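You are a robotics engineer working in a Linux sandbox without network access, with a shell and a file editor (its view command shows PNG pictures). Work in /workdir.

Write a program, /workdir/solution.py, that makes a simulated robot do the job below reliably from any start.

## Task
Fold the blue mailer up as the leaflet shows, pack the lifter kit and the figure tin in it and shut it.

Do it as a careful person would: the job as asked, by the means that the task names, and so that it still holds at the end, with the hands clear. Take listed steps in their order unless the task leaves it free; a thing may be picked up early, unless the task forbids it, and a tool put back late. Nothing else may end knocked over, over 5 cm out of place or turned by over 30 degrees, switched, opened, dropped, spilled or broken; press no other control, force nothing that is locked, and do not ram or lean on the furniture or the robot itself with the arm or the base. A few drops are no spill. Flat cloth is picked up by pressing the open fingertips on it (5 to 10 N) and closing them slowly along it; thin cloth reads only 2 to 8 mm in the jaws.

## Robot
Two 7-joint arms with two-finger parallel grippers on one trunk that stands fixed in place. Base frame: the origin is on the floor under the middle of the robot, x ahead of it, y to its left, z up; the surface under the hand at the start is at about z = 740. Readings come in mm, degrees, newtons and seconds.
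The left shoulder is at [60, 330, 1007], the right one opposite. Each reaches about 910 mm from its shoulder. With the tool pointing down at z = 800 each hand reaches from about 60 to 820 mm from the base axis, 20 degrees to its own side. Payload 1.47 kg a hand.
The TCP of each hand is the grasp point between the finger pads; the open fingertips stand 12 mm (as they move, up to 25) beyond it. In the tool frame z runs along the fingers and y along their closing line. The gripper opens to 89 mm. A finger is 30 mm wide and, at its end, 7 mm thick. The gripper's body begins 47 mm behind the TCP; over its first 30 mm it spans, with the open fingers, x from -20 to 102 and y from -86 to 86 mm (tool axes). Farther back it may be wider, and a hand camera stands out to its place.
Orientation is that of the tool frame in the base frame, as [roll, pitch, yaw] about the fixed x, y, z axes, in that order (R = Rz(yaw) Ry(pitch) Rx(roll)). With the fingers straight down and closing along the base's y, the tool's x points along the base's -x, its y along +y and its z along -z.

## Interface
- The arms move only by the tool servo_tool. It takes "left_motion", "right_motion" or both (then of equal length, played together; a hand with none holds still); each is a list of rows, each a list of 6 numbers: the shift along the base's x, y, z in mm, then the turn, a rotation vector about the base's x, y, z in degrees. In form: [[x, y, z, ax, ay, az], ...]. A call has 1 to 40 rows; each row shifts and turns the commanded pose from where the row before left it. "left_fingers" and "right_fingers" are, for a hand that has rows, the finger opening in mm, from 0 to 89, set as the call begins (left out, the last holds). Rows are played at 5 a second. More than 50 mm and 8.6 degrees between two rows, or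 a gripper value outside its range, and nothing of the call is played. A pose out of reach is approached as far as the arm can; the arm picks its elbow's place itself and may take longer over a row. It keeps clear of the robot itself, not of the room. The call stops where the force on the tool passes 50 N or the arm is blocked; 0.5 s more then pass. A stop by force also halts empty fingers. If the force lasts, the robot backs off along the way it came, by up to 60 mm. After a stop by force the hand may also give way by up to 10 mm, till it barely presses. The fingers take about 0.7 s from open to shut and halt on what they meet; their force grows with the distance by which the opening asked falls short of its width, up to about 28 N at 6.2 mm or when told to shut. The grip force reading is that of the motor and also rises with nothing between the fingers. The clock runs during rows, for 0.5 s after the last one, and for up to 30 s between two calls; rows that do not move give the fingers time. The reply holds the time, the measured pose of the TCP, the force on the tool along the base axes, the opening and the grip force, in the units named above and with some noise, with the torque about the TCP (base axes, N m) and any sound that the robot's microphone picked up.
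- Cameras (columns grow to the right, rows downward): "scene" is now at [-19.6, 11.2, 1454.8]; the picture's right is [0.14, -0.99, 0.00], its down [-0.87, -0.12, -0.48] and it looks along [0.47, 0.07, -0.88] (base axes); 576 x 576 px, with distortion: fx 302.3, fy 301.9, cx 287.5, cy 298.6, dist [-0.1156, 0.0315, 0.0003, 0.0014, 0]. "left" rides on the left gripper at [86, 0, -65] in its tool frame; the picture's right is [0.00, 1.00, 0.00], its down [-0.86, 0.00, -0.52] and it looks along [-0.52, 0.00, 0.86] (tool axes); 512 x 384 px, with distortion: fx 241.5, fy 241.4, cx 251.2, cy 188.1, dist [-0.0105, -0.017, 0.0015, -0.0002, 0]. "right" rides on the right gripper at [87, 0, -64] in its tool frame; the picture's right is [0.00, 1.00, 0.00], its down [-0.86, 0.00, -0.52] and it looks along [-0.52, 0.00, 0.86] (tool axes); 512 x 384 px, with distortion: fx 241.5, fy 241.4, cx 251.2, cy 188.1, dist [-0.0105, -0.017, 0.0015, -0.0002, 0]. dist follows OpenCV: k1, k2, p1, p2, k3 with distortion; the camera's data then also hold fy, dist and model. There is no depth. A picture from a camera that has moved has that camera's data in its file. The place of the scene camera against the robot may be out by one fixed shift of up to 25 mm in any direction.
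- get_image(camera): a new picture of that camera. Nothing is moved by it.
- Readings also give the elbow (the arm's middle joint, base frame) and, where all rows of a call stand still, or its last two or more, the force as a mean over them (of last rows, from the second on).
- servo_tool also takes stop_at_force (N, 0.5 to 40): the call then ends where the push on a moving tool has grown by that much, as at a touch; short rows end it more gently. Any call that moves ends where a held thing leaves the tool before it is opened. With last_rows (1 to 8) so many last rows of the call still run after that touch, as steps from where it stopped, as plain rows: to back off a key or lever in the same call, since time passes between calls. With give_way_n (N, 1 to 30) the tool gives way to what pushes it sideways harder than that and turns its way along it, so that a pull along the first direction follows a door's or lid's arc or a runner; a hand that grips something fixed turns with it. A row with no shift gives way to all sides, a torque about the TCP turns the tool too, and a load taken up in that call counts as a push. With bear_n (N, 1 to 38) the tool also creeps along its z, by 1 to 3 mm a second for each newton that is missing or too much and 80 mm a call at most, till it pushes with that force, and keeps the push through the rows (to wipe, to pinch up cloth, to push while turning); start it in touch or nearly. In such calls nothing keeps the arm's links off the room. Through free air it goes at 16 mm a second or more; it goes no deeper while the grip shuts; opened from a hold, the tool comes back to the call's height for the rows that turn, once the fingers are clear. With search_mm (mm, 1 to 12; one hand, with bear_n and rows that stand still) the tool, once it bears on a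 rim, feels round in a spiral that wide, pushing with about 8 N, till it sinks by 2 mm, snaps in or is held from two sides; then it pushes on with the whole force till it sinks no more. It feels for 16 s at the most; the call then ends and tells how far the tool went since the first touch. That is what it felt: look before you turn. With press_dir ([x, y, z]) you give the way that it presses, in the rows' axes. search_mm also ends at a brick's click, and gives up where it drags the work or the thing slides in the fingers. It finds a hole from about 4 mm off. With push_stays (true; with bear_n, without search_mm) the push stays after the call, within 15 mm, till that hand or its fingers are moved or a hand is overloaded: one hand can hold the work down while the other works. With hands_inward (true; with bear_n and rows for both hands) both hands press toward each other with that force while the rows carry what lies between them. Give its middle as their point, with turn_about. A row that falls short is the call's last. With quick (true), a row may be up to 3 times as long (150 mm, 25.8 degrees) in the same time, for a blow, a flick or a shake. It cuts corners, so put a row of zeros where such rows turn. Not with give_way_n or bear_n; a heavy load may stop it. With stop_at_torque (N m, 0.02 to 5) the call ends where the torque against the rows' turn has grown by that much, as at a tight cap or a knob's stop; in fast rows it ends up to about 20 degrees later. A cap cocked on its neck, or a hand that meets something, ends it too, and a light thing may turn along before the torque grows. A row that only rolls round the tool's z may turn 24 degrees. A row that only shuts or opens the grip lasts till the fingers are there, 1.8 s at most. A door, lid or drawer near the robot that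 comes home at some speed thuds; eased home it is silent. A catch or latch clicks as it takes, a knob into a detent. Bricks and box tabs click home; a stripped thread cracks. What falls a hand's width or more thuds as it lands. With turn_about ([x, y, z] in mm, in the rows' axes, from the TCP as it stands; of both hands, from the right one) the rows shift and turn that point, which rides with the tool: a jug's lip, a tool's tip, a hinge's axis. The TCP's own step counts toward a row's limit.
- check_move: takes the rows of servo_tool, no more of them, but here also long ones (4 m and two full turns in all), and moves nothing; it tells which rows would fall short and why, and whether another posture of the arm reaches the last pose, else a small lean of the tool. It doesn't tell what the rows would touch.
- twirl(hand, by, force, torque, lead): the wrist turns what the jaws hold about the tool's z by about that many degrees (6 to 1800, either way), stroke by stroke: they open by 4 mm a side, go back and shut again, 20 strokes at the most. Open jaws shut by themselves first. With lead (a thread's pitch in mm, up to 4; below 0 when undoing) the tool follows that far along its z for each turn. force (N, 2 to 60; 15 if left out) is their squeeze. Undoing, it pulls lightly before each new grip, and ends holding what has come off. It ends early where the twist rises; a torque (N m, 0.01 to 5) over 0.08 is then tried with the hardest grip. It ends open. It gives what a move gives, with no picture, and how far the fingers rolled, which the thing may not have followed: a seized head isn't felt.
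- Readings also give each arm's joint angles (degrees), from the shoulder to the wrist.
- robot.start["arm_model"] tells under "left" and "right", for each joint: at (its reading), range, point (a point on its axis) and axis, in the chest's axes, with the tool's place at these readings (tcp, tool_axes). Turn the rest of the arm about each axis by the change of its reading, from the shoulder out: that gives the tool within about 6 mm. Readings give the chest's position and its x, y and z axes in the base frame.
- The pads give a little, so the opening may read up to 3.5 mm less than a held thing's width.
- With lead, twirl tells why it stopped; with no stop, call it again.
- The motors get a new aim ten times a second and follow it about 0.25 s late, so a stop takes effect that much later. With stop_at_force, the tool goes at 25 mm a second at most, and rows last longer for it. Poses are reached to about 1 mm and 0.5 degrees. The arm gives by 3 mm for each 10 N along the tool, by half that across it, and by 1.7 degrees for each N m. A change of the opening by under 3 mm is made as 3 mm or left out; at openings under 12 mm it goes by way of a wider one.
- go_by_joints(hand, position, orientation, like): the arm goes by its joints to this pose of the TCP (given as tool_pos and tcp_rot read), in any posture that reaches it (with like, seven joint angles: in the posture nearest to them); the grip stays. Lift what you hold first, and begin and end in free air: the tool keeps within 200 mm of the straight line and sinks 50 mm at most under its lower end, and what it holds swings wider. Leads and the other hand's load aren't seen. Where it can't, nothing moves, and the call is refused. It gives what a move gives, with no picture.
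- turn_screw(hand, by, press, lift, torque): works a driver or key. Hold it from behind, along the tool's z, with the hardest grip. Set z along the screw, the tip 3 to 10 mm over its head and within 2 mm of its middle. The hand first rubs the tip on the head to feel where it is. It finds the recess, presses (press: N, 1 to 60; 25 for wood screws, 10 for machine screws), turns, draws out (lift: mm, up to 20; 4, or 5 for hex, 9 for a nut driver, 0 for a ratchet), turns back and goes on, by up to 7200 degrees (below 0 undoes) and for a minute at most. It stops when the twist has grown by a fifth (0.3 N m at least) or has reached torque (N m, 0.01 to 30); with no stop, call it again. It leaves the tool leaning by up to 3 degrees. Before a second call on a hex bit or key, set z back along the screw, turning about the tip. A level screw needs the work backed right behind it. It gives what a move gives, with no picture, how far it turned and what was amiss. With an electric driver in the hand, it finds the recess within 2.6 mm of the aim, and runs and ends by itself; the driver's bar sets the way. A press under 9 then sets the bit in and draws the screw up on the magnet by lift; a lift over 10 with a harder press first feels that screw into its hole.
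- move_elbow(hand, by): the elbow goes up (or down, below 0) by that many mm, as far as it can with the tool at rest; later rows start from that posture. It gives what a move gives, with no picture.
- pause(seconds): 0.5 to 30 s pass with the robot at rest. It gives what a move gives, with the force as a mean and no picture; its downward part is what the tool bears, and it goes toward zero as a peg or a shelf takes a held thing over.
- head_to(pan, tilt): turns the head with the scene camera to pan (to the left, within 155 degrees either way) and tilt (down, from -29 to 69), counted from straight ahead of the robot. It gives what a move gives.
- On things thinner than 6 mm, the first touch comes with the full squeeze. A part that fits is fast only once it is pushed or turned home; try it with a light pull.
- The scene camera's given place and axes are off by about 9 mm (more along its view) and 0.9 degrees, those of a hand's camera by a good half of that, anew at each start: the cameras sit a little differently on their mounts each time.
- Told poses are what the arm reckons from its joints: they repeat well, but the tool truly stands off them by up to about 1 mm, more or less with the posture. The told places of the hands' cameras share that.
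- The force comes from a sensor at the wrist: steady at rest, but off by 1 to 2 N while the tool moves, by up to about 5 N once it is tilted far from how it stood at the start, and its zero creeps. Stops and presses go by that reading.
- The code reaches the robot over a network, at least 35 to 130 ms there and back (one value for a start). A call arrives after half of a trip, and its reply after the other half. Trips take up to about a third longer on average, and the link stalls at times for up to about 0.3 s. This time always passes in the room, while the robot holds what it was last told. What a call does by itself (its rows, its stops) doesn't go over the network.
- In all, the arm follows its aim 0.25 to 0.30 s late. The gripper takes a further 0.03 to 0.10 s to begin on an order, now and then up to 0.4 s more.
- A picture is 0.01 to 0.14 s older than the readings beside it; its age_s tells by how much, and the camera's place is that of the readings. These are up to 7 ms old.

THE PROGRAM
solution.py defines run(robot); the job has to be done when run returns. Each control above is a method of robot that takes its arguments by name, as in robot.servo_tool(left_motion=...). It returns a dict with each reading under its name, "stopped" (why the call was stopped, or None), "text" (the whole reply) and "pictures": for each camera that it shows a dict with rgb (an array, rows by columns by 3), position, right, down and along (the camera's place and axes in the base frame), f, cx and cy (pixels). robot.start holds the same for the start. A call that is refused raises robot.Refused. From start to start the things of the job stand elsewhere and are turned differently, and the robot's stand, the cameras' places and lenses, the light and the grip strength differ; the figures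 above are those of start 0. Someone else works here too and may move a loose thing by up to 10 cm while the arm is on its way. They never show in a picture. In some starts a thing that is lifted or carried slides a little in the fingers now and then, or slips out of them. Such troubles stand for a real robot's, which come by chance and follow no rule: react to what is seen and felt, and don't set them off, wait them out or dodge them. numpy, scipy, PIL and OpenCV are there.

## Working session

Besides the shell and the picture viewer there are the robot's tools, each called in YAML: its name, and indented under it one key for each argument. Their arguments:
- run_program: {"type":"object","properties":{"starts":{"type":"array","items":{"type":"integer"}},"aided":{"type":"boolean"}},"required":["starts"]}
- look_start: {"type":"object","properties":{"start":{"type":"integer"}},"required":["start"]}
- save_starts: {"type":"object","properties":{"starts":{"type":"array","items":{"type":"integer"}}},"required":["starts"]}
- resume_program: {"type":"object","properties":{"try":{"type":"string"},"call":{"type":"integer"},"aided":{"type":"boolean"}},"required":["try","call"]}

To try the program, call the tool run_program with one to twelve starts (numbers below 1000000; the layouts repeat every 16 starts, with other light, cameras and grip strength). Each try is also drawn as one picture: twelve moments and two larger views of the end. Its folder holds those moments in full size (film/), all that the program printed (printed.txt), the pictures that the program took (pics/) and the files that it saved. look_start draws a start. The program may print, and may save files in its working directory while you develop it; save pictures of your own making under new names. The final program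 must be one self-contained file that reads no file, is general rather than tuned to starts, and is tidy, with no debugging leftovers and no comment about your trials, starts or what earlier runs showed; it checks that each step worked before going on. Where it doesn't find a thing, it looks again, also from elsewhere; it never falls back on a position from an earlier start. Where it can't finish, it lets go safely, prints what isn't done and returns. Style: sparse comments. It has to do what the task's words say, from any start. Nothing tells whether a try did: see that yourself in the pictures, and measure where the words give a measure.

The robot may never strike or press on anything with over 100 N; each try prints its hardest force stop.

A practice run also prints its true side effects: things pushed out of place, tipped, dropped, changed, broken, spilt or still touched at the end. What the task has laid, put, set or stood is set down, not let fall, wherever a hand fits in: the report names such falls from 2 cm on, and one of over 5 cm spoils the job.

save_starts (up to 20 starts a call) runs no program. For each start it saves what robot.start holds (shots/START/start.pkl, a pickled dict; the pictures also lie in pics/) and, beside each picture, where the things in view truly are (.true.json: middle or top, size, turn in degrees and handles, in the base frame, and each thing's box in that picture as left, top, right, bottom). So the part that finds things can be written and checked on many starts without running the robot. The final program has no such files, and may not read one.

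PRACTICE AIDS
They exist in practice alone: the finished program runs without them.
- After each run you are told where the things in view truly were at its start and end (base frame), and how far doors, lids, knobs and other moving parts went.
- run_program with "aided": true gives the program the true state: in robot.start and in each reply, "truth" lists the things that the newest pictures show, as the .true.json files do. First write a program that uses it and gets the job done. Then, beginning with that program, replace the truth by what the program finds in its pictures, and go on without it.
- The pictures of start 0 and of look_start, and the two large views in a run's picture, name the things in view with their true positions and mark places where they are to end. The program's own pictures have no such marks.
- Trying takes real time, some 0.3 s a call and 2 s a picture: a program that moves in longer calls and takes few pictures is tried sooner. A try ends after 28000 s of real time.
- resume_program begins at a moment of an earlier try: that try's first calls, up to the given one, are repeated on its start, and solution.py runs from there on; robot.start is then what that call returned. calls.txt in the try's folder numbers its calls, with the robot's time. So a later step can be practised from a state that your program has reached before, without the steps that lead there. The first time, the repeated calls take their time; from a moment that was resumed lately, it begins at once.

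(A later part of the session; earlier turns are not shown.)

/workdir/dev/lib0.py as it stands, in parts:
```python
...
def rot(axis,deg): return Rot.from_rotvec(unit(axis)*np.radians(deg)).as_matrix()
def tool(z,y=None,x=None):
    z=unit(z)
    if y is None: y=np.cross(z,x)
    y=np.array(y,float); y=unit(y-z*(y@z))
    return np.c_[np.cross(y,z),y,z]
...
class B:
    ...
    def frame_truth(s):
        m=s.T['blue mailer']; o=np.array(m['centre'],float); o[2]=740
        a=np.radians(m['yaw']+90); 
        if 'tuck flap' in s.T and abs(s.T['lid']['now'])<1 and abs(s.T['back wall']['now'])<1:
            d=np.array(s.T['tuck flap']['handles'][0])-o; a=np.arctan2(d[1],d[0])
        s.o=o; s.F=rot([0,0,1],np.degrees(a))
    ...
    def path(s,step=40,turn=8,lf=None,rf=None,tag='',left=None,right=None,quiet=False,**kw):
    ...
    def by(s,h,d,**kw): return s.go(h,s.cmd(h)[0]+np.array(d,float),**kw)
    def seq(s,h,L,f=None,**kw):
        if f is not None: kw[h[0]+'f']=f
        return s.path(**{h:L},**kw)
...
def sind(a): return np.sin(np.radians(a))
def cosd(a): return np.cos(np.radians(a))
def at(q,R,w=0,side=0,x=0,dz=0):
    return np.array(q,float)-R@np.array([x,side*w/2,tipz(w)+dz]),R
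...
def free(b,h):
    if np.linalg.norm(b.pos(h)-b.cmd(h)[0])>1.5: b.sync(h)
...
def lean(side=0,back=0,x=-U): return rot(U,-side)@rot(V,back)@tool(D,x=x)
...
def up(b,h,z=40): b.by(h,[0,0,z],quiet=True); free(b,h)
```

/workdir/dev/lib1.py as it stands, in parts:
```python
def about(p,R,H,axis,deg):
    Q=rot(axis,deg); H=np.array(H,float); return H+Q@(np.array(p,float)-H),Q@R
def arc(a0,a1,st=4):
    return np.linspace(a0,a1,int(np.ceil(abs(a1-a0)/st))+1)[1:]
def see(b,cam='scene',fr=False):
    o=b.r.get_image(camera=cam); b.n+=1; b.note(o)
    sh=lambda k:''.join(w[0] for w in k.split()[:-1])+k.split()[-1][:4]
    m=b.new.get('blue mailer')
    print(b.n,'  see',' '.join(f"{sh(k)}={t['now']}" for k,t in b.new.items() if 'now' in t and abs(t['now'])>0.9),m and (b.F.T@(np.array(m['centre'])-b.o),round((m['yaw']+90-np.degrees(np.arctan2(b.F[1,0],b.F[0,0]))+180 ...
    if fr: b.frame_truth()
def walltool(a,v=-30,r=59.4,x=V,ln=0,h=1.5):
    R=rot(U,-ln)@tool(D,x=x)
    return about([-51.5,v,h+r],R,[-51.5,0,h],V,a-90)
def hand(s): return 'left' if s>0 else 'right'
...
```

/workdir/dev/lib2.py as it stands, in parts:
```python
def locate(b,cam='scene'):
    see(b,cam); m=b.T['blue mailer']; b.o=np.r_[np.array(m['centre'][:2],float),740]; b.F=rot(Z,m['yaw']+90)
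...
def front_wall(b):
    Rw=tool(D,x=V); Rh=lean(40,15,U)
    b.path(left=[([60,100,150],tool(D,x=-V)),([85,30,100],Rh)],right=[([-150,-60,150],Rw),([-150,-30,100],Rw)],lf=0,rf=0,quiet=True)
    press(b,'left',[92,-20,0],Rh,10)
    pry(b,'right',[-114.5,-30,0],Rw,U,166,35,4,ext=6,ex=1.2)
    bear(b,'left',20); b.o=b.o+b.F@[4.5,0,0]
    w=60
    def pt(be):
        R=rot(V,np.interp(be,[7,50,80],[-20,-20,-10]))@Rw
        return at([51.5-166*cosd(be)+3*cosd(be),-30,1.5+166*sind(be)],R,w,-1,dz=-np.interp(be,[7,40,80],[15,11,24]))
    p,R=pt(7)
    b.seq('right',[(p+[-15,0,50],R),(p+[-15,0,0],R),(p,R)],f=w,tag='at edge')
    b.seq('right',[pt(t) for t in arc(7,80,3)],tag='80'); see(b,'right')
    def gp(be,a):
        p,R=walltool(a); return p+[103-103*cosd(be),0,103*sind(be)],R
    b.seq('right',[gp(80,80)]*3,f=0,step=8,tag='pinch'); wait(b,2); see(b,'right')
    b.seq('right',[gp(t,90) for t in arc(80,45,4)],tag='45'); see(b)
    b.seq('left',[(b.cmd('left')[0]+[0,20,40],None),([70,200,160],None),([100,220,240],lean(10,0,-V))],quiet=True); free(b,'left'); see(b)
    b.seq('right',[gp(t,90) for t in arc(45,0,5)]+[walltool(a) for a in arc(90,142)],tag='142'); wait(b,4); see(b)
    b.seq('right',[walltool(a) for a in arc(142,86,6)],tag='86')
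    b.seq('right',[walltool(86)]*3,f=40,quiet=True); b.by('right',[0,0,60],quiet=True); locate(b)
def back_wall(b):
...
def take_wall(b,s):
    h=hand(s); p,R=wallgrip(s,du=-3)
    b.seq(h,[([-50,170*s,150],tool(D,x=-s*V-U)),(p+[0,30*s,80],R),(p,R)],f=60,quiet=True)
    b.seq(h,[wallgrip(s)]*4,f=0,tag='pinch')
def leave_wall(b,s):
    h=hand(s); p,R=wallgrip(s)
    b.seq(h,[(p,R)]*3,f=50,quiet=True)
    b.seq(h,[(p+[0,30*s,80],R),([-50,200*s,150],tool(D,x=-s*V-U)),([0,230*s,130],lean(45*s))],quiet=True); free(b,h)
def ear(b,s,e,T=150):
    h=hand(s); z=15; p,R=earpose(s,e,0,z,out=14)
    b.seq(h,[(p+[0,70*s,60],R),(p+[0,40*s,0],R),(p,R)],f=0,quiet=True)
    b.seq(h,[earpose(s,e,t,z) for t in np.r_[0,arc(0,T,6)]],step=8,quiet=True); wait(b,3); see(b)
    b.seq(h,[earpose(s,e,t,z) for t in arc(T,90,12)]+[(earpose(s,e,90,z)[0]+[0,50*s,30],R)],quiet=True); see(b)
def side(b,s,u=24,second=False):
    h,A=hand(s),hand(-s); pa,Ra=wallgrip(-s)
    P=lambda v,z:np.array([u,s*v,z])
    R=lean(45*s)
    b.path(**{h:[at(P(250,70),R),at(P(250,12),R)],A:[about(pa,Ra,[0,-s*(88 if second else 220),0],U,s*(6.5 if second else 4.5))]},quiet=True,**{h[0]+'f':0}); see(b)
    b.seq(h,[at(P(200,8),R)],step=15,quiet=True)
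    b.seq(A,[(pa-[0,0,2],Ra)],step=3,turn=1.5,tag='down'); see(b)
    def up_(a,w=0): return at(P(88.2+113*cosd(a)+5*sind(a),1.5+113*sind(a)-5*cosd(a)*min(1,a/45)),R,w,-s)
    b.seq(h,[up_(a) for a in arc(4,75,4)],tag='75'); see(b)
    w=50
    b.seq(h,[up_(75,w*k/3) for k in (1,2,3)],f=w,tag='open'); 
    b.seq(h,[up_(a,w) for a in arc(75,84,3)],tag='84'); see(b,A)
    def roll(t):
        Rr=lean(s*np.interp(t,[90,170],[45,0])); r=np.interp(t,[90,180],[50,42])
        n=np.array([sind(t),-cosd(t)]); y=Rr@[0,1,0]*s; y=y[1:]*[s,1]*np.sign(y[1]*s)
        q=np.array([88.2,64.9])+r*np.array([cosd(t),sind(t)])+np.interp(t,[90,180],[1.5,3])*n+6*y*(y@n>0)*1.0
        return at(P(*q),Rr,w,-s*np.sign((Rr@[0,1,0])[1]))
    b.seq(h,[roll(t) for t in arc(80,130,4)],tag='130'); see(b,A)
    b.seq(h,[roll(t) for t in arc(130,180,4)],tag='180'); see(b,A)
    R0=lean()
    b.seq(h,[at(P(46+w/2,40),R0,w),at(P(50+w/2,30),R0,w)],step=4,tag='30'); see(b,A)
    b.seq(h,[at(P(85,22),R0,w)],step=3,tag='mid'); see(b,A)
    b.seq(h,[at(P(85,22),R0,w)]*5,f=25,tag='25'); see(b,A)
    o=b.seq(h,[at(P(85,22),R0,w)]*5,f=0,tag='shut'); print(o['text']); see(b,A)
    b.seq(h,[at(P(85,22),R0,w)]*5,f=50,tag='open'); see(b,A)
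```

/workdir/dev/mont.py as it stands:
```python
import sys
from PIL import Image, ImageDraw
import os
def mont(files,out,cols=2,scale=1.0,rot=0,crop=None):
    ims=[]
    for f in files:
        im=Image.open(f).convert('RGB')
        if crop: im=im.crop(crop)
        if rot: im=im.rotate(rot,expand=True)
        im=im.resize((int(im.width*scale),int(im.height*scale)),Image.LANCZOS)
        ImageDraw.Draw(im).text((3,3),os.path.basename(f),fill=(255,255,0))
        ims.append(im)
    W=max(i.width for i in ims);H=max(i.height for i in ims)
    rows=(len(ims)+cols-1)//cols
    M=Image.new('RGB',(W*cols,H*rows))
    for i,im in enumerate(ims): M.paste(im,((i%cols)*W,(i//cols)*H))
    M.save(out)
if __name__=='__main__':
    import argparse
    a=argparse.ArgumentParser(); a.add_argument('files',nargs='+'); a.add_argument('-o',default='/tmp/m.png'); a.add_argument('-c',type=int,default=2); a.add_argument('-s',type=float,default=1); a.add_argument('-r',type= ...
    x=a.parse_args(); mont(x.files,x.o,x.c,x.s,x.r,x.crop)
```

resume_program:
  try: "034_start9"
  call: 22
  aided: true

```text
start 9: the program ran to its end; ended at 89 s after 23 calls; force stops 0; side effects: swap box front is still touched; picture: runs/037_start9/film.png
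truly, at the start (base frame, mm): blue mailer middle [391.0, 98.0, 741.0], turned -96.0 degrees; lifter kit middle [457.0, -238.0, 759.0], turned 113.0 degrees; blue mailer inside top [395.0, 98.0, 743.0], turned -96.0 degrees; figure tin middle [551.0, -204.0, 758.0], turned 106.0 degrees; swap goods board middle [504.0, -221.0, 745.0], turned 110.0 degrees; blue mailer right inner wall middle [372.0, -90.0, 741.0], turned to -0.0 degrees (shut 90.0, open 0.0); blue mailer back wall middle [473.0, 90.0, 741.0], turned to -0.0 degrees (shut 90.0, open 0.0); blue mailer left back ear middle [483.0, 197.0, 741.0], turned to 0.0 degrees (shut 90.0, open 0.0); blue mailer left outer wall middle [403.0, 218.0, 741.0], turned to -0.0 degrees (shut 90.0, open 0.0); blue mailer right wall top middle [375.0, -56.0, 741.0], turned to -0.0 degrees (shut 90.0, open 0.0); blue mailer right back ear middle [461.0, -17.0, 741.0], turned to 0.0 degrees (shut 90.0, open 0.0); blue mailer left wall top middle [406.0, 252.0, 741.0], turned to -0.0 degrees (shut 90.0, open 0.0); blue mailer right lid wing middle [544.0, -18.0, 741.0], turned to 0.0 degrees (shut 90.0, open 0.0); blue mailer lid middle [554.0, 82.0, 741.0], turned to -0.0 degrees (shut 90.0, open 0.0); blue mailer left lid wing middle [564.0, 181.0, 741.0], turned to 0.0 degrees (shut 90.0, open 0.0); blue mailer right outer wall middle [379.0, -21.0, 741.0], turned to -0.0 degrees (shut 90.0, open 0.0)
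truly, at the end (base frame, mm): blue mailer middle [394.0, 99.0, 754.0], turned -96.0 degrees; lifter kit middle [457.0, -238.0, 759.0], turned 113.0 degrees; blue mailer inside top [398.0, 99.0, 755.0], turned -96.0 degrees; figure tin middle [551.0, -204.0, 758.0], turned 106.0 degrees; blue mailer front wall middle [343.0, 105.0, 798.0], turned to 74.2 degrees (shut 90.0, open 0.0); blue mailer right front ear middle [327.0, -1.0, 797.0], turned to -12.5 degrees (shut 90.0, open 0.0); blue mailer right outer wall middle [381.0, -20.0, 755.0], turned to 0.0 degrees (shut 90.0, open 0.0); blue mailer left front ear middle [349.0, 212.0, 797.0], turned to -12.5 degrees (shut 90.0, open 0.0); blue mailer right wall top middle [378.0, -55.0, 755.0], turned to -0.0 degrees (shut 90.0, open 0.0); blue mailer back wall middle [474.0, 91.0, 750.0], turned to 28.3 degrees (shut 90.0, open 0.0); blue mailer right back ear middle [461.0, -16.0, 750.0], turned to 0.1 degrees (shut 90.0, open 0.0); blue mailer left outer wall middle [406.0, 219.0, 754.0], turned to 0.4 degrees (shut 90.0, open 0.0); blue mailer right inner wall middle [374.0, -88.0, 755.0], turned to -0.0 degrees (shut 90.0, open 0.0); blue mailer left back ear middle [483.0, 198.0, 749.0], turned to 0.0 degrees (shut 90.0, open 0.0); blue mailer left wall top middle [410.0, 253.0, 754.0], turned to -0.0 degrees (shut 90.0, open 0.0); blue mailer lid middle [552.0, 83.0, 770.0], turned to -0.3 degrees (shut 90.0, open 0.0)
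truly, parts that move: blue mailer right inner wall turns from 90 (shut) to 0 (open) degrees: -0 at the start, -0 to -0 on the way, -0 at the end; blue mailer back wall turns from 90 (shut) to 0 (open) degrees: -0 at the start, -0 to 78.2 on the way, 28.3 at the end; blue mailer left back ear turns from 90 (shut) to 0 (open) degrees: 0 at the start, 0 to 0 on the way, 0 at the end; blue mailer left outer wall turns from 90 (shut) to 0 (open) degrees: -0 at the start, -0 to 0.4 on the way, 0.4 at the end; blue mailer right wall top turns from 90 (shut) to 0 (open) degrees: -0 at the start, -0 to -0 on the way, -0 at the end; blue mailer right back ear turns from 90 (shut) to 0 (open) degrees: 0 at the start, 0 to 0.1 on the way, 0.1 at the end; blue mailer left wall top turns from 90 (shut) to 0 (open) degrees: -0 at the start, -0 to -0 on the way, -0 at the end; blue mailer right lid wing turns from 90 (shut) to 0 (open) degrees: 0 at the start, 0 to 0.1 on the way, 0.1 at the end
1   see fwall=43.0 bwall=46.1 (array([410.,  98., 779.]), np.float64(-6.0), 47)
2 90 r [-51.5 -30.3  60.5] e[ 0.  -0.3 -0.4] F[-0.6  0.4  1.4] w2.7 
3 144 r [ -3.3 -29.3  36.4] e[0.1 0.7 3. ] F[-2.8 -2.8 10.1] w3.3 
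4 pause l [ 95.9 219.6 229.6] e[ 0.1  0.1 -0.2] F[-0.4 -0.2  0.1] w0.0 | r [ -2.4 -29.4  34.8] e[1.1 0.6 1.4] F[-0.  -0.6  6.5] w3.3 
5   see fwall=143.7 rfear=-15.4 bwall=33.8 lfear=-15.4 (array([3. , 2.1, 0.3]), np.float64(0.0), 0)
[-0.01, -0.33, -0.18]
6 88 r [-53.8 -30.4  60.1] e[-0.2 -0.4 -0.7] F[0.2 0.1 0.1] w2.7 
8   see fwall=82.8 rfear=-2.9 bwall=33.3 lfear=-2.9 (array([0.1, 1.8, 1.3]), np.float64(0.0), 0)
10 147 r [ -1.3 -28.8  33.7] e[0.3 1.2 3.9] F[-2.5 -3.  11.6] w3.9 
11 pause l [ 95.9 219.6 229.6] e[ 0.1  0.1 -0.2] F[-0.4 -0.2  0. ] w0.0 | r [ -0.2 -28.7  32.2] e[1.5 1.3 2.4] F[ 0.4 -0.1  7.1] w2.7 
12   see fwall=146.7 rfear=-23.4 bwall=33.0 lfear=-23.4 (array([2.9, 3.1, 0.3]), np.float64(0.0), 0)
[0.04, -0.35, -0.19]
13 88 r [-53.2 -29.9  60. ] e[ 0.4  0.1 -0.8] F[-0.   0.1 -0.3] w2.7 
15   see fwall=86.7 rfear=-9.1 bwall=32.9 lfear=-9.1 (array([0.1, 1.8, 0.3]), np.float64(0.0), 0)
17 149 r [ -0.5 -28.9  32.6] e[0.1 1.1 6.5] F[-3.  -5.8 17.6] w3.6 
18 pause l [ 95.7 219.6 229.7] e[-0.1  0.1 -0.1] F[-0.6 -0.2  0. ] w0.0 | r [  0.4 -28.9  31.6] e[1.  1.1 5.5] F[-0.7 -3.7 14.6] w2.7 
19   see fwall=148.5 rfear=-27.8 bwall=22.1 lfear=-27.8 (array([1.9, 3. , 0.3]), np.float64(0.0), 0)
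[-0.02, -0.51, -0.04]
20 88 r [-53.6 -29.9  60. ] e[-0.   0.1 -0.8] F[-0.3  0.3 -0.3] w2.7 
22   see fwall=87.6 rfear=-12.5 lfear=-12.5 bwall=27.7 (array([ 2. ,  2. , 15.3]), np.float64(0.0), 16)
```

```bash
cd /workdir; python - <<'EOF'
s=open('dev/lib2.py').read()
s=s.replace("[walltool(a) for a in arc(90,142)],tag='142')","[walltool(a,h=np.interp(a,[138,147],[1.5,-2.5])) for a in np.r_[arc(90,138),arc(138,147,2)]],tag='147')").replace("arc(142,86,6)","arc(147,87,6)").replace("walltool(86)","walltool(87)")
s=s.replace("def ear(b,s,e,T=150):\n    h=hand(s); z=15;","def ear(b,s,e):\n    T=163 if e>0 else 154; h=hand(s); z=15;")
i=s.index("def side(")
s=s[:i]+'''
def lidgrip(s,g=90):
    return about([51.5,35*s,216],rot(U,-30*s)@tool(D,x=-s*V),[51.5,0,1.5],V,90-g)
def take_lid(b,s,g=80):
    h=hand(s); p,R=lidgrip(s,g)
    b.seq(h,[([0,200*s,260],tool(D,x=-s*V-U)),(p+[0,30*s,60],R),(p,R)],f=70,quiet=True)
    b.seq(h,[(p,R)]*4,f=0,quiet=True)
    b.seq(h,[lidgrip(s,a) for a in arc(g,90,3)],tag='lid')
def leave_lid(b,s):
    h=hand(s); p,R=lidgrip(s)
    b.seq(h,[(p,R)]*3,f=70,quiet=True)
    b.seq(h,[(p+[0,30*s,60],R),([0,200*s,260],tool(D,x=-s*V-U)),([-24,250*s,130],lean(45*s))],quiet=True); free(b,h)
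def side(b,s,u=-24,second=False):
    h,A=hand(s),hand(-s); pa,Ra=lidgrip(-s)
    P=lambda v,z:np.array([u,s*v,z])
    R=lean(45*s)
    b.path(**{h:[at(P(250,70),R),at(P(250,12),R)],A:[about(pa,Ra,[0,-s*(88 if second else 220),0],U,s*(6.5 if second else 4.5))]},quiet=True,**{h[0]+'f':0}); see(b)
    b.seq(h,[at(P(200,8),R)],step=15,quiet=True)
    b.seq(A,[(pa-[0,0,2],Ra)],step=3,turn=1.5,tag='down'); see(b)
    def up_(a,w=0): return at(P(88.2+113*cosd(a)+5*sind(a),1.5+113*sind(a)-5*cosd(a)*min(1,a/45)),R,w,-s)
    b.seq(h,[up_(a) for a in arc(4,75,4)],tag='75'); see(b)
    w=50
    b.seq(h,[up_(75,w*k/3) for k in (1,2,3)]+[up_(a,w) for a in arc(75,84,3)],f=w,quiet=True)
    def roll(t):
        Rr=lean(s*np.interp(t,[90,170],[45,0])); r=np.interp(t,[90,180],[50,42])
        n=np.array([sind(t),-cosd(t)]); y=Rr@[0,1,0]*s; y=y[1:]*[s,1]*np.sign(y[1]*s)
        q=np.array([88.2,64.9])+r*np.array([cosd(t),sind(t)])+np.interp(t,[90,180],[1.5,3])*n
        return at(P(*q),Rr,w,-s*np.sign((Rr@[0,1,0])[1]))
    b.seq(h,[roll(t) for t in arc(80,130,4)],tag='130'); see(b,A)
    b.seq(h,[roll(t) for t in arc(130,180,4)],tag='180'); see(b,A)
    R0=lean()
    b.seq(h,[at(P(46+w/2,40),R0,w),at(P(50+w/2,30),R0,w)],step=4,tag='30'); see(b,A)
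    b.seq(h,[at(P(85,22),R0,w)],step=3,tag='mid'); see(b,A)
    for f in (25,16,12,0):
        o=b.seq(h,[at(P(85,22),R0,w)]*4,f=f,tag=str(f)); see(b,A)
    b.seq(h,[at(P(85,22),R0,w)]*5,f=50,tag='open'); see(b,A)
'''
open('dev/lib2.py','w').write(s)
EOF
cat > dev/e13.py <<'EOF'
def run(robot):
    b=B(robot); b.frame_truth()
    front_wall(b); back_wall(b)
    b.seq('left',[([0,230,130],lean(45))],quiet=True)
    take_wall(b,1); ear(b,-1,1); ear(b,-1,-1); b.seq('right',[([0,-230,130],lean(-45))],quiet=True); leave_wall(b,1); locate(b)
    take_wall(b,-1); ear(b,1,1); ear(b,1,-1); b.seq('left',[([-24,250,130],lean(45))],quiet=True); leave_wall(b,-1); locate(b)
    print('-----',b.n)
    take_lid(b,-1); side(b,1)
EOF
cat dev/lib0.py dev/lib1.py dev/lib2.py dev/e13.py > solution.py
```

```text
(no output)
```

run_program:
  starts: [9]
  aided: true

```text
start 9: the program ran to its end; ended at 213 s after 107 calls; force stops 0; side effects: swap box flap is still touched; picture: runs/038_start9/film.png
truly, at the start (base frame, mm): blue mailer middle [391.0, 98.0, 741.0], turned -96.0 degrees; lifter kit middle [457.0, -238.0, 759.0], turned 113.0 degrees; blue mailer inside top [395.0, 98.0, 743.0], turned -96.0 degrees; figure tin middle [551.0, -204.0, 758.0], turned 106.0 degrees; swap goods board middle [504.0, -221.0, 745.0], turned 110.0 degrees; blue mailer right inner wall middle [372.0, -90.0, 741.0], turned to -0.0 degrees (shut 90.0, open 0.0); blue mailer back wall middle [473.0, 90.0, 741.0], turned to -0.0 degrees (shut 90.0, open 0.0); blue mailer left back ear middle [483.0, 197.0, 741.0], turned to 0.0 degrees (shut 90.0, open 0.0); blue mailer left outer wall middle [403.0, 218.0, 741.0], turned to -0.0 degrees (shut 90.0, open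 0.0); blue mailer right wall top middle [375.0, -56.0, 741.0], turned to -0.0 degrees (shut 90.0, open 0.0); blue mailer right back ear middle [461.0, -17.0, 741.0], turned to 0.0 degrees (shut 90.0, open 0.0); blue mailer left wall top middle [406.0, 252.0, 741.0], turned to -0.0 degrees (shut 90.0, open 0.0); blue mailer right lid wing middle [544.0, -18.0, 741.0], turned to 0.0 degrees (shut 90.0, open 0.0); blue mailer lid middle [554.0, 82.0, 741.0], turned to -0.0 degrees (shut 90.0, open 0.0); blue mailer left lid wing middle [564.0, 181.0, 741.0], turned to 0.0 degrees (shut 90.0, open 0.0); blue mailer right outer wall middle [379.0, -21.0, 741.0], turned to -0.0 degrees (shut 90.0, open 0.0)
truly, at the end (base frame, mm): blue mailer middle [391.0, 97.0, 742.0], turned -96.0 degrees; lifter kit middle [457.0, -238.0, 759.0], turned 113.0 degrees; blue mailer inside top [395.0, 97.0, 743.0], turned -96.0 degrees; figure tin middle [551.0, -204.0, 758.0], turned 106.0 degrees; blue mailer left front ear middle [369.0, 185.0, 773.0], turned to 89.4 degrees (shut 90.0, open 0.0); blue mailer left inner wall middle [400.0, 178.0, 775.0], turned to 103.2 degrees (shut 90.0, open 0.0); blue mailer left outer wall middle [401.0, 185.0, 773.0], turned to 89.7 degrees (shut 90.0, open 0.0); blue mailer left wall top middle [400.0, 182.0, 805.0], turned to 75.9 degrees (shut 90.0, open 0.0); blue mailer tuck flap middle [447.0, 91.0, 932.0], turned to 1.4 degrees (shut 90.0, open 0.0); blue mailer left back ear middle [430.0, 179.0, 773.0], turned to 89.5 degrees (shut 90.0, open 0.0); blue mailer front wall middle [337.0, 103.0, 773.0], turned to 84.8 degrees (shut 90.0, open 0.0); blue mailer left lid wing middle [457.0, 191.0, 854.0], turned to 0.5 degrees (shut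 90.0, open 0.0); blue mailer lid middle [446.0, 92.0, 854.0], turned to 1.6 degrees (shut 90.0, open 0.0); blue mailer back wall middle [444.0, 92.0, 773.0], turned to 87.3 degrees (shut 90.0, open 0.0); blue mailer right lid wing middle [436.0, -8.0, 854.0], turned to 0.8 degrees (shut 90.0, open 0.0); blue mailer right front ear middle [351.0, 15.0, 773.0], turned to 87.3 degrees (shut 90.0, open 0.0)
truly, parts that move: blue mailer right inner wall turns from 90 (shut) to 0 (open) degrees: -0 at the start, -0 to -0 on the way, -0 at the end; blue mailer back wall turns from 90 (shut) to 0 (open) degrees: -0 at the start, -0 to 143.5 on the way, 87.3 at the end; blue mailer left back ear turns from 90 (shut) to 0 (open) degrees: 0 at the start, -15.8 to 147.7 on the way, 89.5 at the end; blue mailer left outer wall turns from 90 (shut) to 0 (open) degrees: -0 at the start, -0 to 90.4 on the way, 89.7 at the end; blue mailer right wall top turns from 90 (shut) to 0 (open) degrees: -0 at the start, -0 to 0.2 on the way, 0.2 at the end; blue mailer right back ear turns from 90 (shut) to 0 (open) degrees: 0 at the start, -15.8 to 146.1 on the way, 83.2 at the end; blue mailer left wall top turns from 90 (shut) to 0 (open) degrees: -0 at the start, -0 to 94.6 on the way, 75.9 at the end; blue mailer right lid wing turns from 90 (shut) to 0 (open) degrees: 0 at the start, 0 to 0.8 on the way, 0.8 at the end
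op=5.8 lowall=11.1 lid=1.1 lfear=84.9 lbear=84.1 bwall=87.7 rbear=83.2 rfear=87.3 (array([-4.1,  0.6,  2. ]), np.float64(0.0), 0)
87 75 l [-23.6 140.5 126.3] e[ 0.4  1.  -0.3] F[-2.2 -0.2  1.7] w0.0 
88   see liwall=6.6 tflap=1.7 lwtop=7.3 lowall=69.6 lfear=85.8 lid=1.5 lbear=87.0 fwall=84.4 bwall=87.7 rbear=83.2 (array([-4.1,  0.6,  2. ]), np.float64(0.0), 1)
90 130 l [-23.3  93.3 112.9] e[ 0.7  1.5 -0.4] F[-1.   1.3  1. ] w49.5 
91   see liwall=13.2 tflap=1.5 lwtop=27.7 lfear=90.0 lowall=90.4 lbear=90.0 lid=1.6 fwall=83.8 bwall=87.2 rbear=83.2 (array([-5. , -0.5,  2. ]), np.float64(0.0), 0)
92 180 l [-23.1  72.2  90.2] e[ 0.9  1.  -0.4] F[-0.1 -0.   1.2] w49.5 
93   see lwtop=77.8 liwall=11.9 tflap=1.5 lfear=89.5 lowall=90.0 lbear=89.5 fwall=83.8 lid=1.6 bwall=87.2 rfear=87.3 (array([-5.1,  0.5,  2. ]), np.float64(0.0), 0)
94 30 l [-23.6  76.4  52.3] e[ 0.4  1.4 -0.4] F[ 0.2 -0.4  1.3] w50.1 
95   see lwtop=93.6 lfear=89.8 liwall=45.3 lowall=90.3 tflap=1.5 lbear=89.8 fwall=84.3 bwall=87.2 lid=1.6 rfear=87.3 (array([-5.1,  0.5,  2. ]), np.float64(0.0), 0)
96 mid l [-23.6  85.9  43.7] e[ 0.4  0.9 -1. ] F[-1.  -1.   0.9] w50.1 
97   see lfear=89.5 lowall=89.9 liwall=60.0 lwtop=94.6 tflap=1.6 lbear=89.5 fwall=84.6 lid=1.6 bwall=87.1 rfear=87.3 (array([-5.1,  0.5,  2. ]), np.float64(0.0), 0)
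98 25 l [-23.   84.2  45.1] e[ 1.  -0.8  0.4] F[ 0.1 -5.3  2.1] w26.1 
99   see lfear=89.3 liwall=67.9 lowall=89.1 lwtop=94.4 tflap=1.6 lbear=89.3 fwall=84.8 lid=1.7 bwall=87.1 rfear=87.3 (array([-5.5,  4.4,  2. ]), np.float64(-1.0), 0)
100 16 l [-22.9  84.8  45.4] e[ 1.1 -0.2  0.7] F[-1.  -2.7  4. ] w19.5 
101   see lfear=89.3 liwall=85.5 lowall=89.0 lwtop=82.2 tflap=1.7 lbear=89.3 fwall=84.8 lid=1.7 bwall=87.1 rfear=87.3 (array([-5.5,  4.4,  2. ]), np.float64(-1.0), 0)
102 12 l [-23.   86.   44.8] e[1.  1.  0.1] F[-0.8 -1.2  2.6] w12.3 
103   see lfear=89.4 liwall=106.7 lowall=89.7 lwtop=69.7 tflap=1.5 lbear=89.5 fwall=84.8 lid=1.6 bwall=87.3 rfear=87.3 (array([-5.2,  1.5,  2. ]), np.float64(0.0), 0)
104 0 l [-23.1  86.5  44.7] e[ 0.9  1.5 -0. ] F[-0.7 -0.2  3.5] w9.3 
105   see lfear=89.5 liwall=109.8 lowall=90.0 lwtop=70.3 tflap=1.4 lbear=89.5 fwall=84.8 lid=1.6 bwall=87.4 rfear=87.3 (array([-4.2,  1.6,  1. ]), np.float64(0.0), 0)
106 open l [-23.2  86.4  43.4] e[ 0.8  1.4 -1.3] F[-0.3  0.3 -0.5] w49.5 
107   see lfear=89.4 liwall=103.2 lowall=89.7 lwtop=75.9 tflap=1.4 lbear=89.5 fwall=84.8 lid=1.6 bwall=87.3 rfear=87.3 (array([-5.1,  0.5,  2. ]), np.float64(0.0), 0)
```

```bash
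cd /workdir; cut -c1-200 runs/038_start9/printed.txt | sed -n '12,52p'; python dev/mont.py $(ls runs/038_start9/pics/*right.png | tail -6) -c 3 -s 1.5 --crop 130 20 400 220
```

```text
19 45 r [-21.1 -30.5 134. ] e[ 0.2 -0.5  0.3] F[ 2.2 -0.5  0.1] w2.7 
20   see bwall=46.0 fwall=42.2 lid=1.2 (array([15.6,  0.1, 39. ]), np.float64(0.0), 46)
22   see fwall=42.9 bwall=46.0 (array([14.6, -0. , 39. ]), np.float64(0.0), 47)
23 147 r [ -1.6 -28.8  35.4] e[0.1 1.2 5.5] F[-2.3 -1.1 11.9] w3.9 
25   see fwall=146.3 rfear=-22.4 bwall=33.6 lfear=-22.4 (array([3.4, 1.8, 1. ]), np.float64(0.0), 0)
26 86 r [-53.9 -30.6  60.4] e[ 0.7 -0.6 -0.4] F[0.2 0.  0.1] w2.7 
29   see fwall=84.5 rfear=-8.5 lfear=-8.5 bwall=33.1 (array([ 1.6, -0.4,  1. ]), np.float64(0.0), 0)
33 hold r [   0.5 -153.9   23.8] e[0. 0. 0.] F[-0.8 -2.6 15.2] w0.0 
35 149 l [ 30.5 -20.4  55.7] e[ 4.6 -0.4  4.9] F[2.4 0.7 9.8] w0.0 
37   see bwall=143.5 rbear=-15.8 lid=1.3 rfear=-8.5 fwall=84.4 lbear=-15.8 tflap=1.1 (array([-1.1,  0.9,  1. ]), np.float64(0.0), 0)
41   see rbear=-3.3 rfear=-8.5 bwall=81.5 fwall=84.3 lid=1.4 tflap=1.1 (array([-2.1,  0.8,  2. ]), np.float64(0.0), 0)
44 pinch l [-51.1  41.8  59.5] e[ 0.4  1.8 -0.5] F[-2.1 -0.6  1.6] w2.7 
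48   see rbear=146.1 fwall=89.1 lfear=-8.5 rfear=-8.5 bwall=80.3 lid=1.0 lbear=-3.2 (array([4.6, 4.5, 2. ]), np.float64(2.0), 1)
50   see fwall=89.5 lfear=-8.5 rbear=83.3 rfear=-8.5 bwall=77.9 lbear=-3.2 (array([ 1.1, -0.9,  2. ]), np.float64(0.0), 0)
54   see rfear=153.2 fwall=89.6 rbear=83.2 lfear=-8.5 bwall=77.5 lbear=-3.2 (array([1. , 0.1, 2. ]), np.float64(0.0), 0)
56   see fwall=89.6 lfear=-8.5 rfear=87.4 rbear=83.2 bwall=77.4 lbear=-3.2 (array([1. , 0.1, 2. ]), np.float64(0.0), 0)
60   see lfear=-8.5 lbear=-3.2 rbear=83.2 rfear=87.4 (array([1. , 0.1, 1. ]), np.float64(0.0), 0)
62 pinch r [-52.2 -39.6  60.6] e[-0.7  0.4  0.6] F[ 0.4  0.4 -0.3] w2.7 
66   see lbear=147.7 fwall=88.7 rfear=87.4 lfear=-8.5 bwall=80.3 rbear=83.2 (array([ 3.5, -4.7,  2. ]), np.float64(-2.0), 1)
68   see fwall=89.4 rfear=87.4 lbear=84.1 lfear=-8.5 rbear=83.2 bwall=78.7 (array([ 0.2, -2. ,  2. ]), np.float64(0.0), 0)
72   see lfear=149.0 fwall=89.3 lbear=84.1 rfear=87.4 rbear=83.2 bwall=77.9 (array([ 0.2, -2. ,  2. ]), np.float64(0.0), 1)
74   see fwall=89.3 rfear=87.4 lfear=84.9 lbear=84.1 rbear=83.2 bwall=77.8 (array([ 0.2, -2. ,  2. ]), np.float64(0.0), 0)
78   see rbear=83.2 rfear=87.4 lfear=84.9 lbear=84.1 (array([ 0.2, -2. ,  1. ]), np.float64(0.0), 0)
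----- 78
81 lid r [ 51.5 -35.2 216.3] e[-0.  -0.2  0.3] F[-0.1  0.8 -0.1] w2.7 
83   see lid=1.1 bwall=84.2 lfear=84.9 rbear=83.2 lbear=84.1 rfear=87.3 (array([-3. , -0.3, 15. ]), np.float64(0.0), 6)
85 down r [ 52. -35. 216.] e[0.5 0.  2. ] F[ 0.3 -0.2  3.9] w2.7 
86   see liwall=5.1 tflap=1.7 lwtop=5.8 lowall=11.1 lid=1.1 lfear=84.9 lbear=84.1 bwall=87.7 rbear=83.2 rfear=87.3 (array([-4.1,  0.6,  2. ]), np.float64(0.0), 0)
87 75 l [-23.6 140.5 126.3] e[ 0.4  1.  -0.3] F[-2.2 -0.2  1.7] w0.0 
88   see liwall=6.6 tflap=1.7 lwtop=7.3 lowall=69.6 lfear=85.8 lid=1.5 lbear=87.0 fwall=84.4 bwall=87.7 rbear=83.2 (array([-4.1,  0.6,  2. ]), np.float64(0.0), 1)
90 130 l [-23.3  93.3 112.9] e[ 0.7  1.5 -0.4] F[-1.   1.3  1. ] w49.5 
91   see liwall=13.2 tflap=1.5 lwtop=27.7 lfear=90.0 lowall=90.4 lbear=90.0 lid=1.6 fwall=83.8 bwall=87.2 rbear=83.2 (array([-5. , -0.5,  2. ]), np.float64(0.0), 0)
92 180 l [-23.1  72.2  90.2] e[ 0.9  1.  -0.4] F[-0.1 -0.   1.2] w49.5 
93   see lwtop=77.8 liwall=11.9 tflap=1.5 lfear=89.5 lowall=90.0 lbear=89.5 fwall=83.8 lid=1.6 bwall=87.2 rfear=87.3 (array([-5.1,  0.5,  2. ]), np.float64(0.0), 0)
94 30 l [-23.6  76.4  52.3] e[ 0.4  1.4 -0.4] F[ 0.2 -0.4  1.3] w50.1 
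95   see lwtop=93.6 lfear=89.8 liwall=45.3 lowall=90.3 tflap=1.5 lbear=89.8 fwall=84.3 bwall=87.2 lid=1.6 rfear=87.3 (array([-5.1,  0.5,  2. ]), np.float64(0.0), 0)
96 mid l [-23.6  85.9  43.7] e[ 0.4  0.9 -1. ] F[-1.  -1.   0.9] w50.1 
97   see lfear=89.5 lowall=89.9 liwall=60.0 lwtop=94.6 tflap=1.6 lbear=89.5 fwall=84.6 lid=1.6 bwall=87.1 rfear=87.3 (array([-5.1,  0.5,  2. ]), np.float64(0.0), 0)
98 25 l [-23.   84.2  45.1] e[ 1.  -0.8  0.4] F[ 0.1 -5.3  2.1] w26.1 
99   see lfear=89.3 liwall=67.9 lowall=89.1 lwtop=94.4 tflap=1.6 lbear=89.3 fwall=84.8 lid=1.7 bwall=87.1 rfear=87.3 (array([-5.5,  4.4,  2. ]), np.float64(-1.0), 0)
100 16 l [-22.9  84.8  45.4] e[ 1.1 -0.2  0.7] F[-1.  -2.7  4. ] w19.5 
```

View /tmp/m.png

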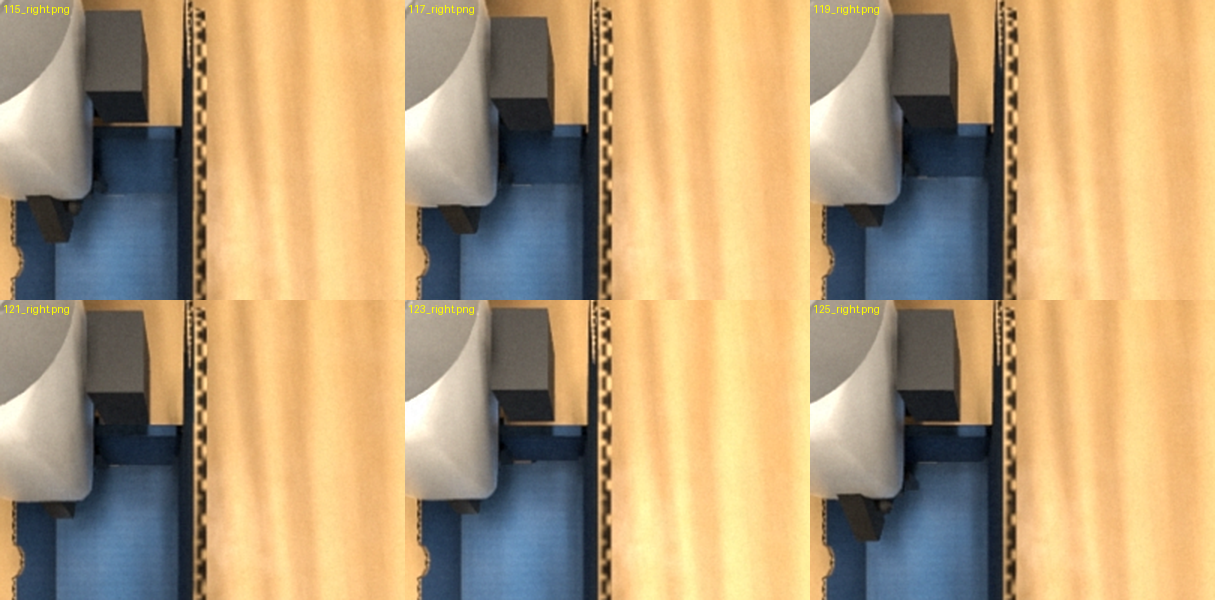

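```bash
cd /workdir; cat > dev/e15.py <<'EOF'
def run(robot):
    b=B(robot); locate(b); R0=lean()
    b.seq('left',[at([-20,85,85],R0,50)],quiet=True)
    b.seq('left',[at([-20,85,80],R0)]*3+[at([-20,85,72],R0)],f=0,quiet=True); see(b)
    for k in range(6):
        o=b.by('left',[0,0,-3 if k==0 else -2.5],step=1,tag='down'); see(b)
    up(b,'left',30); see(b)
    b.seq('right',[(None,None)]*4,f=70,quiet=True); see(b)
EOF
cat dev/lib0.py dev/lib1.py dev/lib2.py dev/e15.py > solution.py
```

```text
(no output)
```

resume_program:
  try: "038_start9"
  call: 107
  aided: true

```text
start 9: the program ran to its end; ended at 226 s after 20 calls; force stops 0; side effects: none; picture: runs/039_start9/film.png
truly, at the start (base frame, mm): blue mailer middle [391.0, 98.0, 741.0], turned -96.0 degrees; lifter kit middle [457.0, -238.0, 759.0], turned 113.0 degrees; blue mailer inside top [395.0, 98.0, 743.0], turned -96.0 degrees; figure tin middle [551.0, -204.0, 758.0], turned 106.0 degrees; swap goods board middle [504.0, -221.0, 745.0], turned 110.0 degrees; blue mailer right inner wall middle [372.0, -90.0, 741.0], turned to -0.0 degrees (shut 90.0, open 0.0); blue mailer back wall middle [473.0, 90.0, 741.0], turned to -0.0 degrees (shut 90.0, open 0.0); blue mailer left back ear middle [483.0, 197.0, 741.0], turned to 0.0 degrees (shut 90.0, open 0.0); blue mailer left outer wall middle [403.0, 218.0, 741.0], turned to -0.0 degrees (shut 90.0, open 0.0); blue mailer right wall top middle [375.0, -56.0, 741.0], turned to -0.0 degrees (shut 90.0, open 0.0); blue mailer right back ear middle [461.0, -17.0, 741.0], turned to 0.0 degrees (shut 90.0, open 0.0); blue mailer left wall top middle [406.0, 252.0, 741.0], turned to -0.0 degrees (shut 90.0, open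 0.0); blue mailer right lid wing middle [544.0, -18.0, 741.0], turned to 0.0 degrees (shut 90.0, open 0.0); blue mailer lid middle [554.0, 82.0, 741.0], turned to -0.0 degrees (shut 90.0, open 0.0); blue mailer left lid wing middle [564.0, 181.0, 741.0], turned to 0.0 degrees (shut 90.0, open 0.0); blue mailer right outer wall middle [379.0, -21.0, 741.0], turned to -0.0 degrees (shut 90.0, open 0.0)
truly, at the end (base frame, mm): blue mailer middle [391.0, 96.0, 741.0], turned -96.0 degrees; lifter kit middle [457.0, -238.0, 759.0], turned 113.0 degrees; blue mailer inside top [395.0, 96.0, 743.0], turned -96.0 degrees; figure tin middle [551.0, -204.0, 758.0], turned 106.0 degrees; blue mailer tuck flap middle [447.0, 91.0, 932.0], turned to 1.4 degrees (shut 90.0, open 0.0); blue mailer left wall top middle [400.0, 181.0, 804.0], turned to 93.2 degrees (shut 90.0, open 0.0); blue mailer left lid wing middle [456.0, 190.0, 854.0], turned to 0.5 degrees (shut 90.0, open 0.0); blue mailer left front ear middle [371.0, 184.0, 772.0], turned to 89.4 degrees (shut 90.0, open 0.0); blue mailer left inner wall middle [400.0, 177.0, 773.0], turned to 86.2 degrees (shut 90.0, open 0.0); blue mailer left outer wall middle [401.0, 185.0, 773.0], turned to 89.6 degrees (shut 90.0, open 0.0); blue mailer left back ear middle [430.0, 178.0, 772.0], turned to 89.4 degrees (shut 90.0, open 0.0); blue mailer lid middle [446.0, 91.0, 854.0], turned to 0.6 degrees (shut 90.0, open 0.0); blue mailer right lid wing middle [435.0, -9.0, 854.0], turned to 0.8 degrees (shut 90.0, open 0.0); blue mailer front wall middle [339.0, 102.0, 773.0], turned to 88.5 degrees (shut 90.0, open 0.0); blue mailer back wall middle [444.0, 91.0, 773.0], turned to 88.0 degrees (shut 90.0, open 0.0); blue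 mailer right front ear middle [353.0, 14.0, 772.0], turned to 87.3 degrees (shut 90.0, open 0.0)
truly, parts that move: blue mailer right inner wall turns from 90 (shut) to 0 (open) degrees: -0 at the start, -0 to -0 on the way, -0 at the end; blue mailer back wall turns from 90 (shut) to 0 (open) degrees: -0 at the start, -0 to 143.5 on the way, 88 at the end; blue mailer left back ear turns from 90 (shut) to 0 (open) degrees: 0 at the start, -15.8 to 147.7 on the way, 89.4 at the end; blue mailer left outer wall turns from 90 (shut) to 0 (open) degrees: -0 at the start, -0 to 90.4 on the way, 89.6 at the end; blue mailer right wall top turns from 90 (shut) to 0 (open) degrees: -0 at the start, -0 to 0.2 on the way, 0.2 at the end; blue mailer right back ear turns from 90 (shut) to 0 (open) degrees: 0 at the start, -15.8 to 146.1 on the way, 83.2 at the end; blue mailer left wall top turns from 90 (shut) to 0 (open) degrees: -0 at the start, -0 to 94.6 on the way, 93.2 at the end; blue mailer right lid wing turns from 90 (shut) to 0 (open) degrees: 0 at the start, 0 to 0.8 on the way, 0.8 at the end
1   see lfear=89.4 liwall=103.2 lowall=89.7 lwtop=75.9 tflap=1.4 lbear=89.5 fwall=84.8 lid=1.6 bwall=87.3 rfear=87.3 (array([391.,  97., 742.]), np.float64(-6.0), 0)
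4   see lwtop=76.6 tflap=1.6 lfear=89.4 liwall=102.5 lowall=89.7 lbear=89.4 lid=1.4 fwall=84.8 bwall=87.3 rfear=87.3 (array([0., 0., 2.]), np.float64(0.0), 0)
5 down l [-20.   84.8  93.6] e[ 0.  -0.2  0.2] F[-0.4  0.3 -0.3] w0.0 
6   see lwtop=76.9 tflap=1.6 lfear=89.4 liwall=102.3 lowall=89.7 lbear=89.4 lid=1.4 fwall=84.8 bwall=87.3 rfear=87.3 (array([0., 0., 2.]), np.float64(0.0), 0)
7 down l [-20.4  84.7  91.4] e[-0.4 -0.3  0.5] F[-0.4  0.4  0.3] w0.0 
8   see lwtop=78.1 tflap=1.6 lfear=89.4 liwall=101.1 lowall=89.6 lbear=89.4 lid=1.4 fwall=84.8 bwall=87.2 rfear=87.3 (array([0., 0., 2.]), np.float64(0.0), 0)
   TEXT ['heard: click']
9 down l [-20.2  84.4  90.9] e[-0.2 -0.6  2.5] F[-1.3  0.5  4.4] w0.0  heard=click
10   see lwtop=80.4 tflap=1.6 lfear=89.5 liwall=98.9 lowall=89.9 lbear=89.5 fwall=88.4 bwall=87.6 rfear=87.3 (array([0., 0., 1.]), np.float64(0.0), 0)
11 down l [-20.   84.2  90.2] e[-0.  -0.8  4.3] F[-2.5  0.3  8.9] w0.0 
12   see lwtop=84.3 tflap=1.7 lfear=89.7 liwall=95.0 lowall=90.2 lbear=89.7 fwall=88.5 bwall=87.8 rfear=87.3 (array([0., 0., 1.]), np.float64(0.0), 0)
13 down l [-20.   83.8  89.7] e[ 0.  -1.2  6.3] F[-4.   0.8 13.5] w0.0 
14   see lwtop=89.2 tflap=1.7 lfear=90.0 liwall=90.1 lowall=90.4 lbear=90.0 fwall=88.5 bwall=87.8 rfear=87.3 (array([0., 0., 1.]), np.float64(0.0), 0)
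15 down l [-20.3  83.6  89.5] e[-0.3 -1.4  8.6] F[-5.9  2.7 19.3] w0.0 
16   see lwtop=93.1 tflap=1.7 lfear=90.0 liwall=86.2 lowall=90.4 lbear=90.1 fwall=88.5 bwall=87.8 rfear=87.3 (array([0., 0., 1.]), np.float64(0.0), 0)
18   see tflap=1.8 lwtop=93.2 lfear=89.4 liwall=86.2 lowall=89.6 lbear=89.4 fwall=88.5 bwall=87.9 rfear=87.3 (array([ 0.1, -1. ,  2. ]), np.float64(0.0), 0)
20   see tflap=1.4 lwtop=93.2 lfear=89.4 liwall=86.2 lowall=89.6 lbear=89.4 fwall=88.5 bwall=88.0 rfear=87.3 (array([ 0.1, -1. ,  1. ]), np.float64(0.0), 0)
```

```bash
cd /workdir; python - <<'EOF'
s=open('dev/lib2.py').read()
i=s.index("    b.seq(h,[roll(t) for t in arc(80,130,4)]")
s=s[:i]+'''    R0=lean()
    b.seq(h,[roll(t) for t in arc(80,180,4)],quiet=True)
    b.seq(h,[at(P(46+w/2,40),R0,w),at(P(50+w/2,30),R0,w),at(P(85,22),R0,w)],step=4,tag='mid'); see(b,A)
    for f in (22,8):
        o=b.seq(h,[at(P(85,22),R0,w)]*4,f=f,tag=str(f))
    see(b,A)
    b.seq(h,[at(P(85,22),R0,w)]*3+[at(P(85,80),R0,w)],f=40,quiet=True); see(b,A)
    b.seq(h,[at(P(85,80),R0)]*3+[at(P(85,71),R0)],f=0,quiet=True)
    b.by(h,[0,0,-12],step=1.5,tag='press'); see(b,A)
    b.by(h,[0,0,50],quiet=True)
    b.seq(h,[([-24,250*s,200],None)],quiet=True); see(b,A)
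'''
open('dev/lib2.py','w').write(s)
EOF
cat > dev/e15.py <<'EOF'
def run(robot):
    b=B(robot); locate(b)
    b.seq('left',[([-24,250,200],None)],quiet=True)
    leave_lid(b,-1); locate(b); take_lid(b,1,88); side(b,-1,second=True)
EOF
cat dev/lib0.py dev/lib1.py dev/lib2.py dev/e15.py > solution.py
```

```text
(no output)
```

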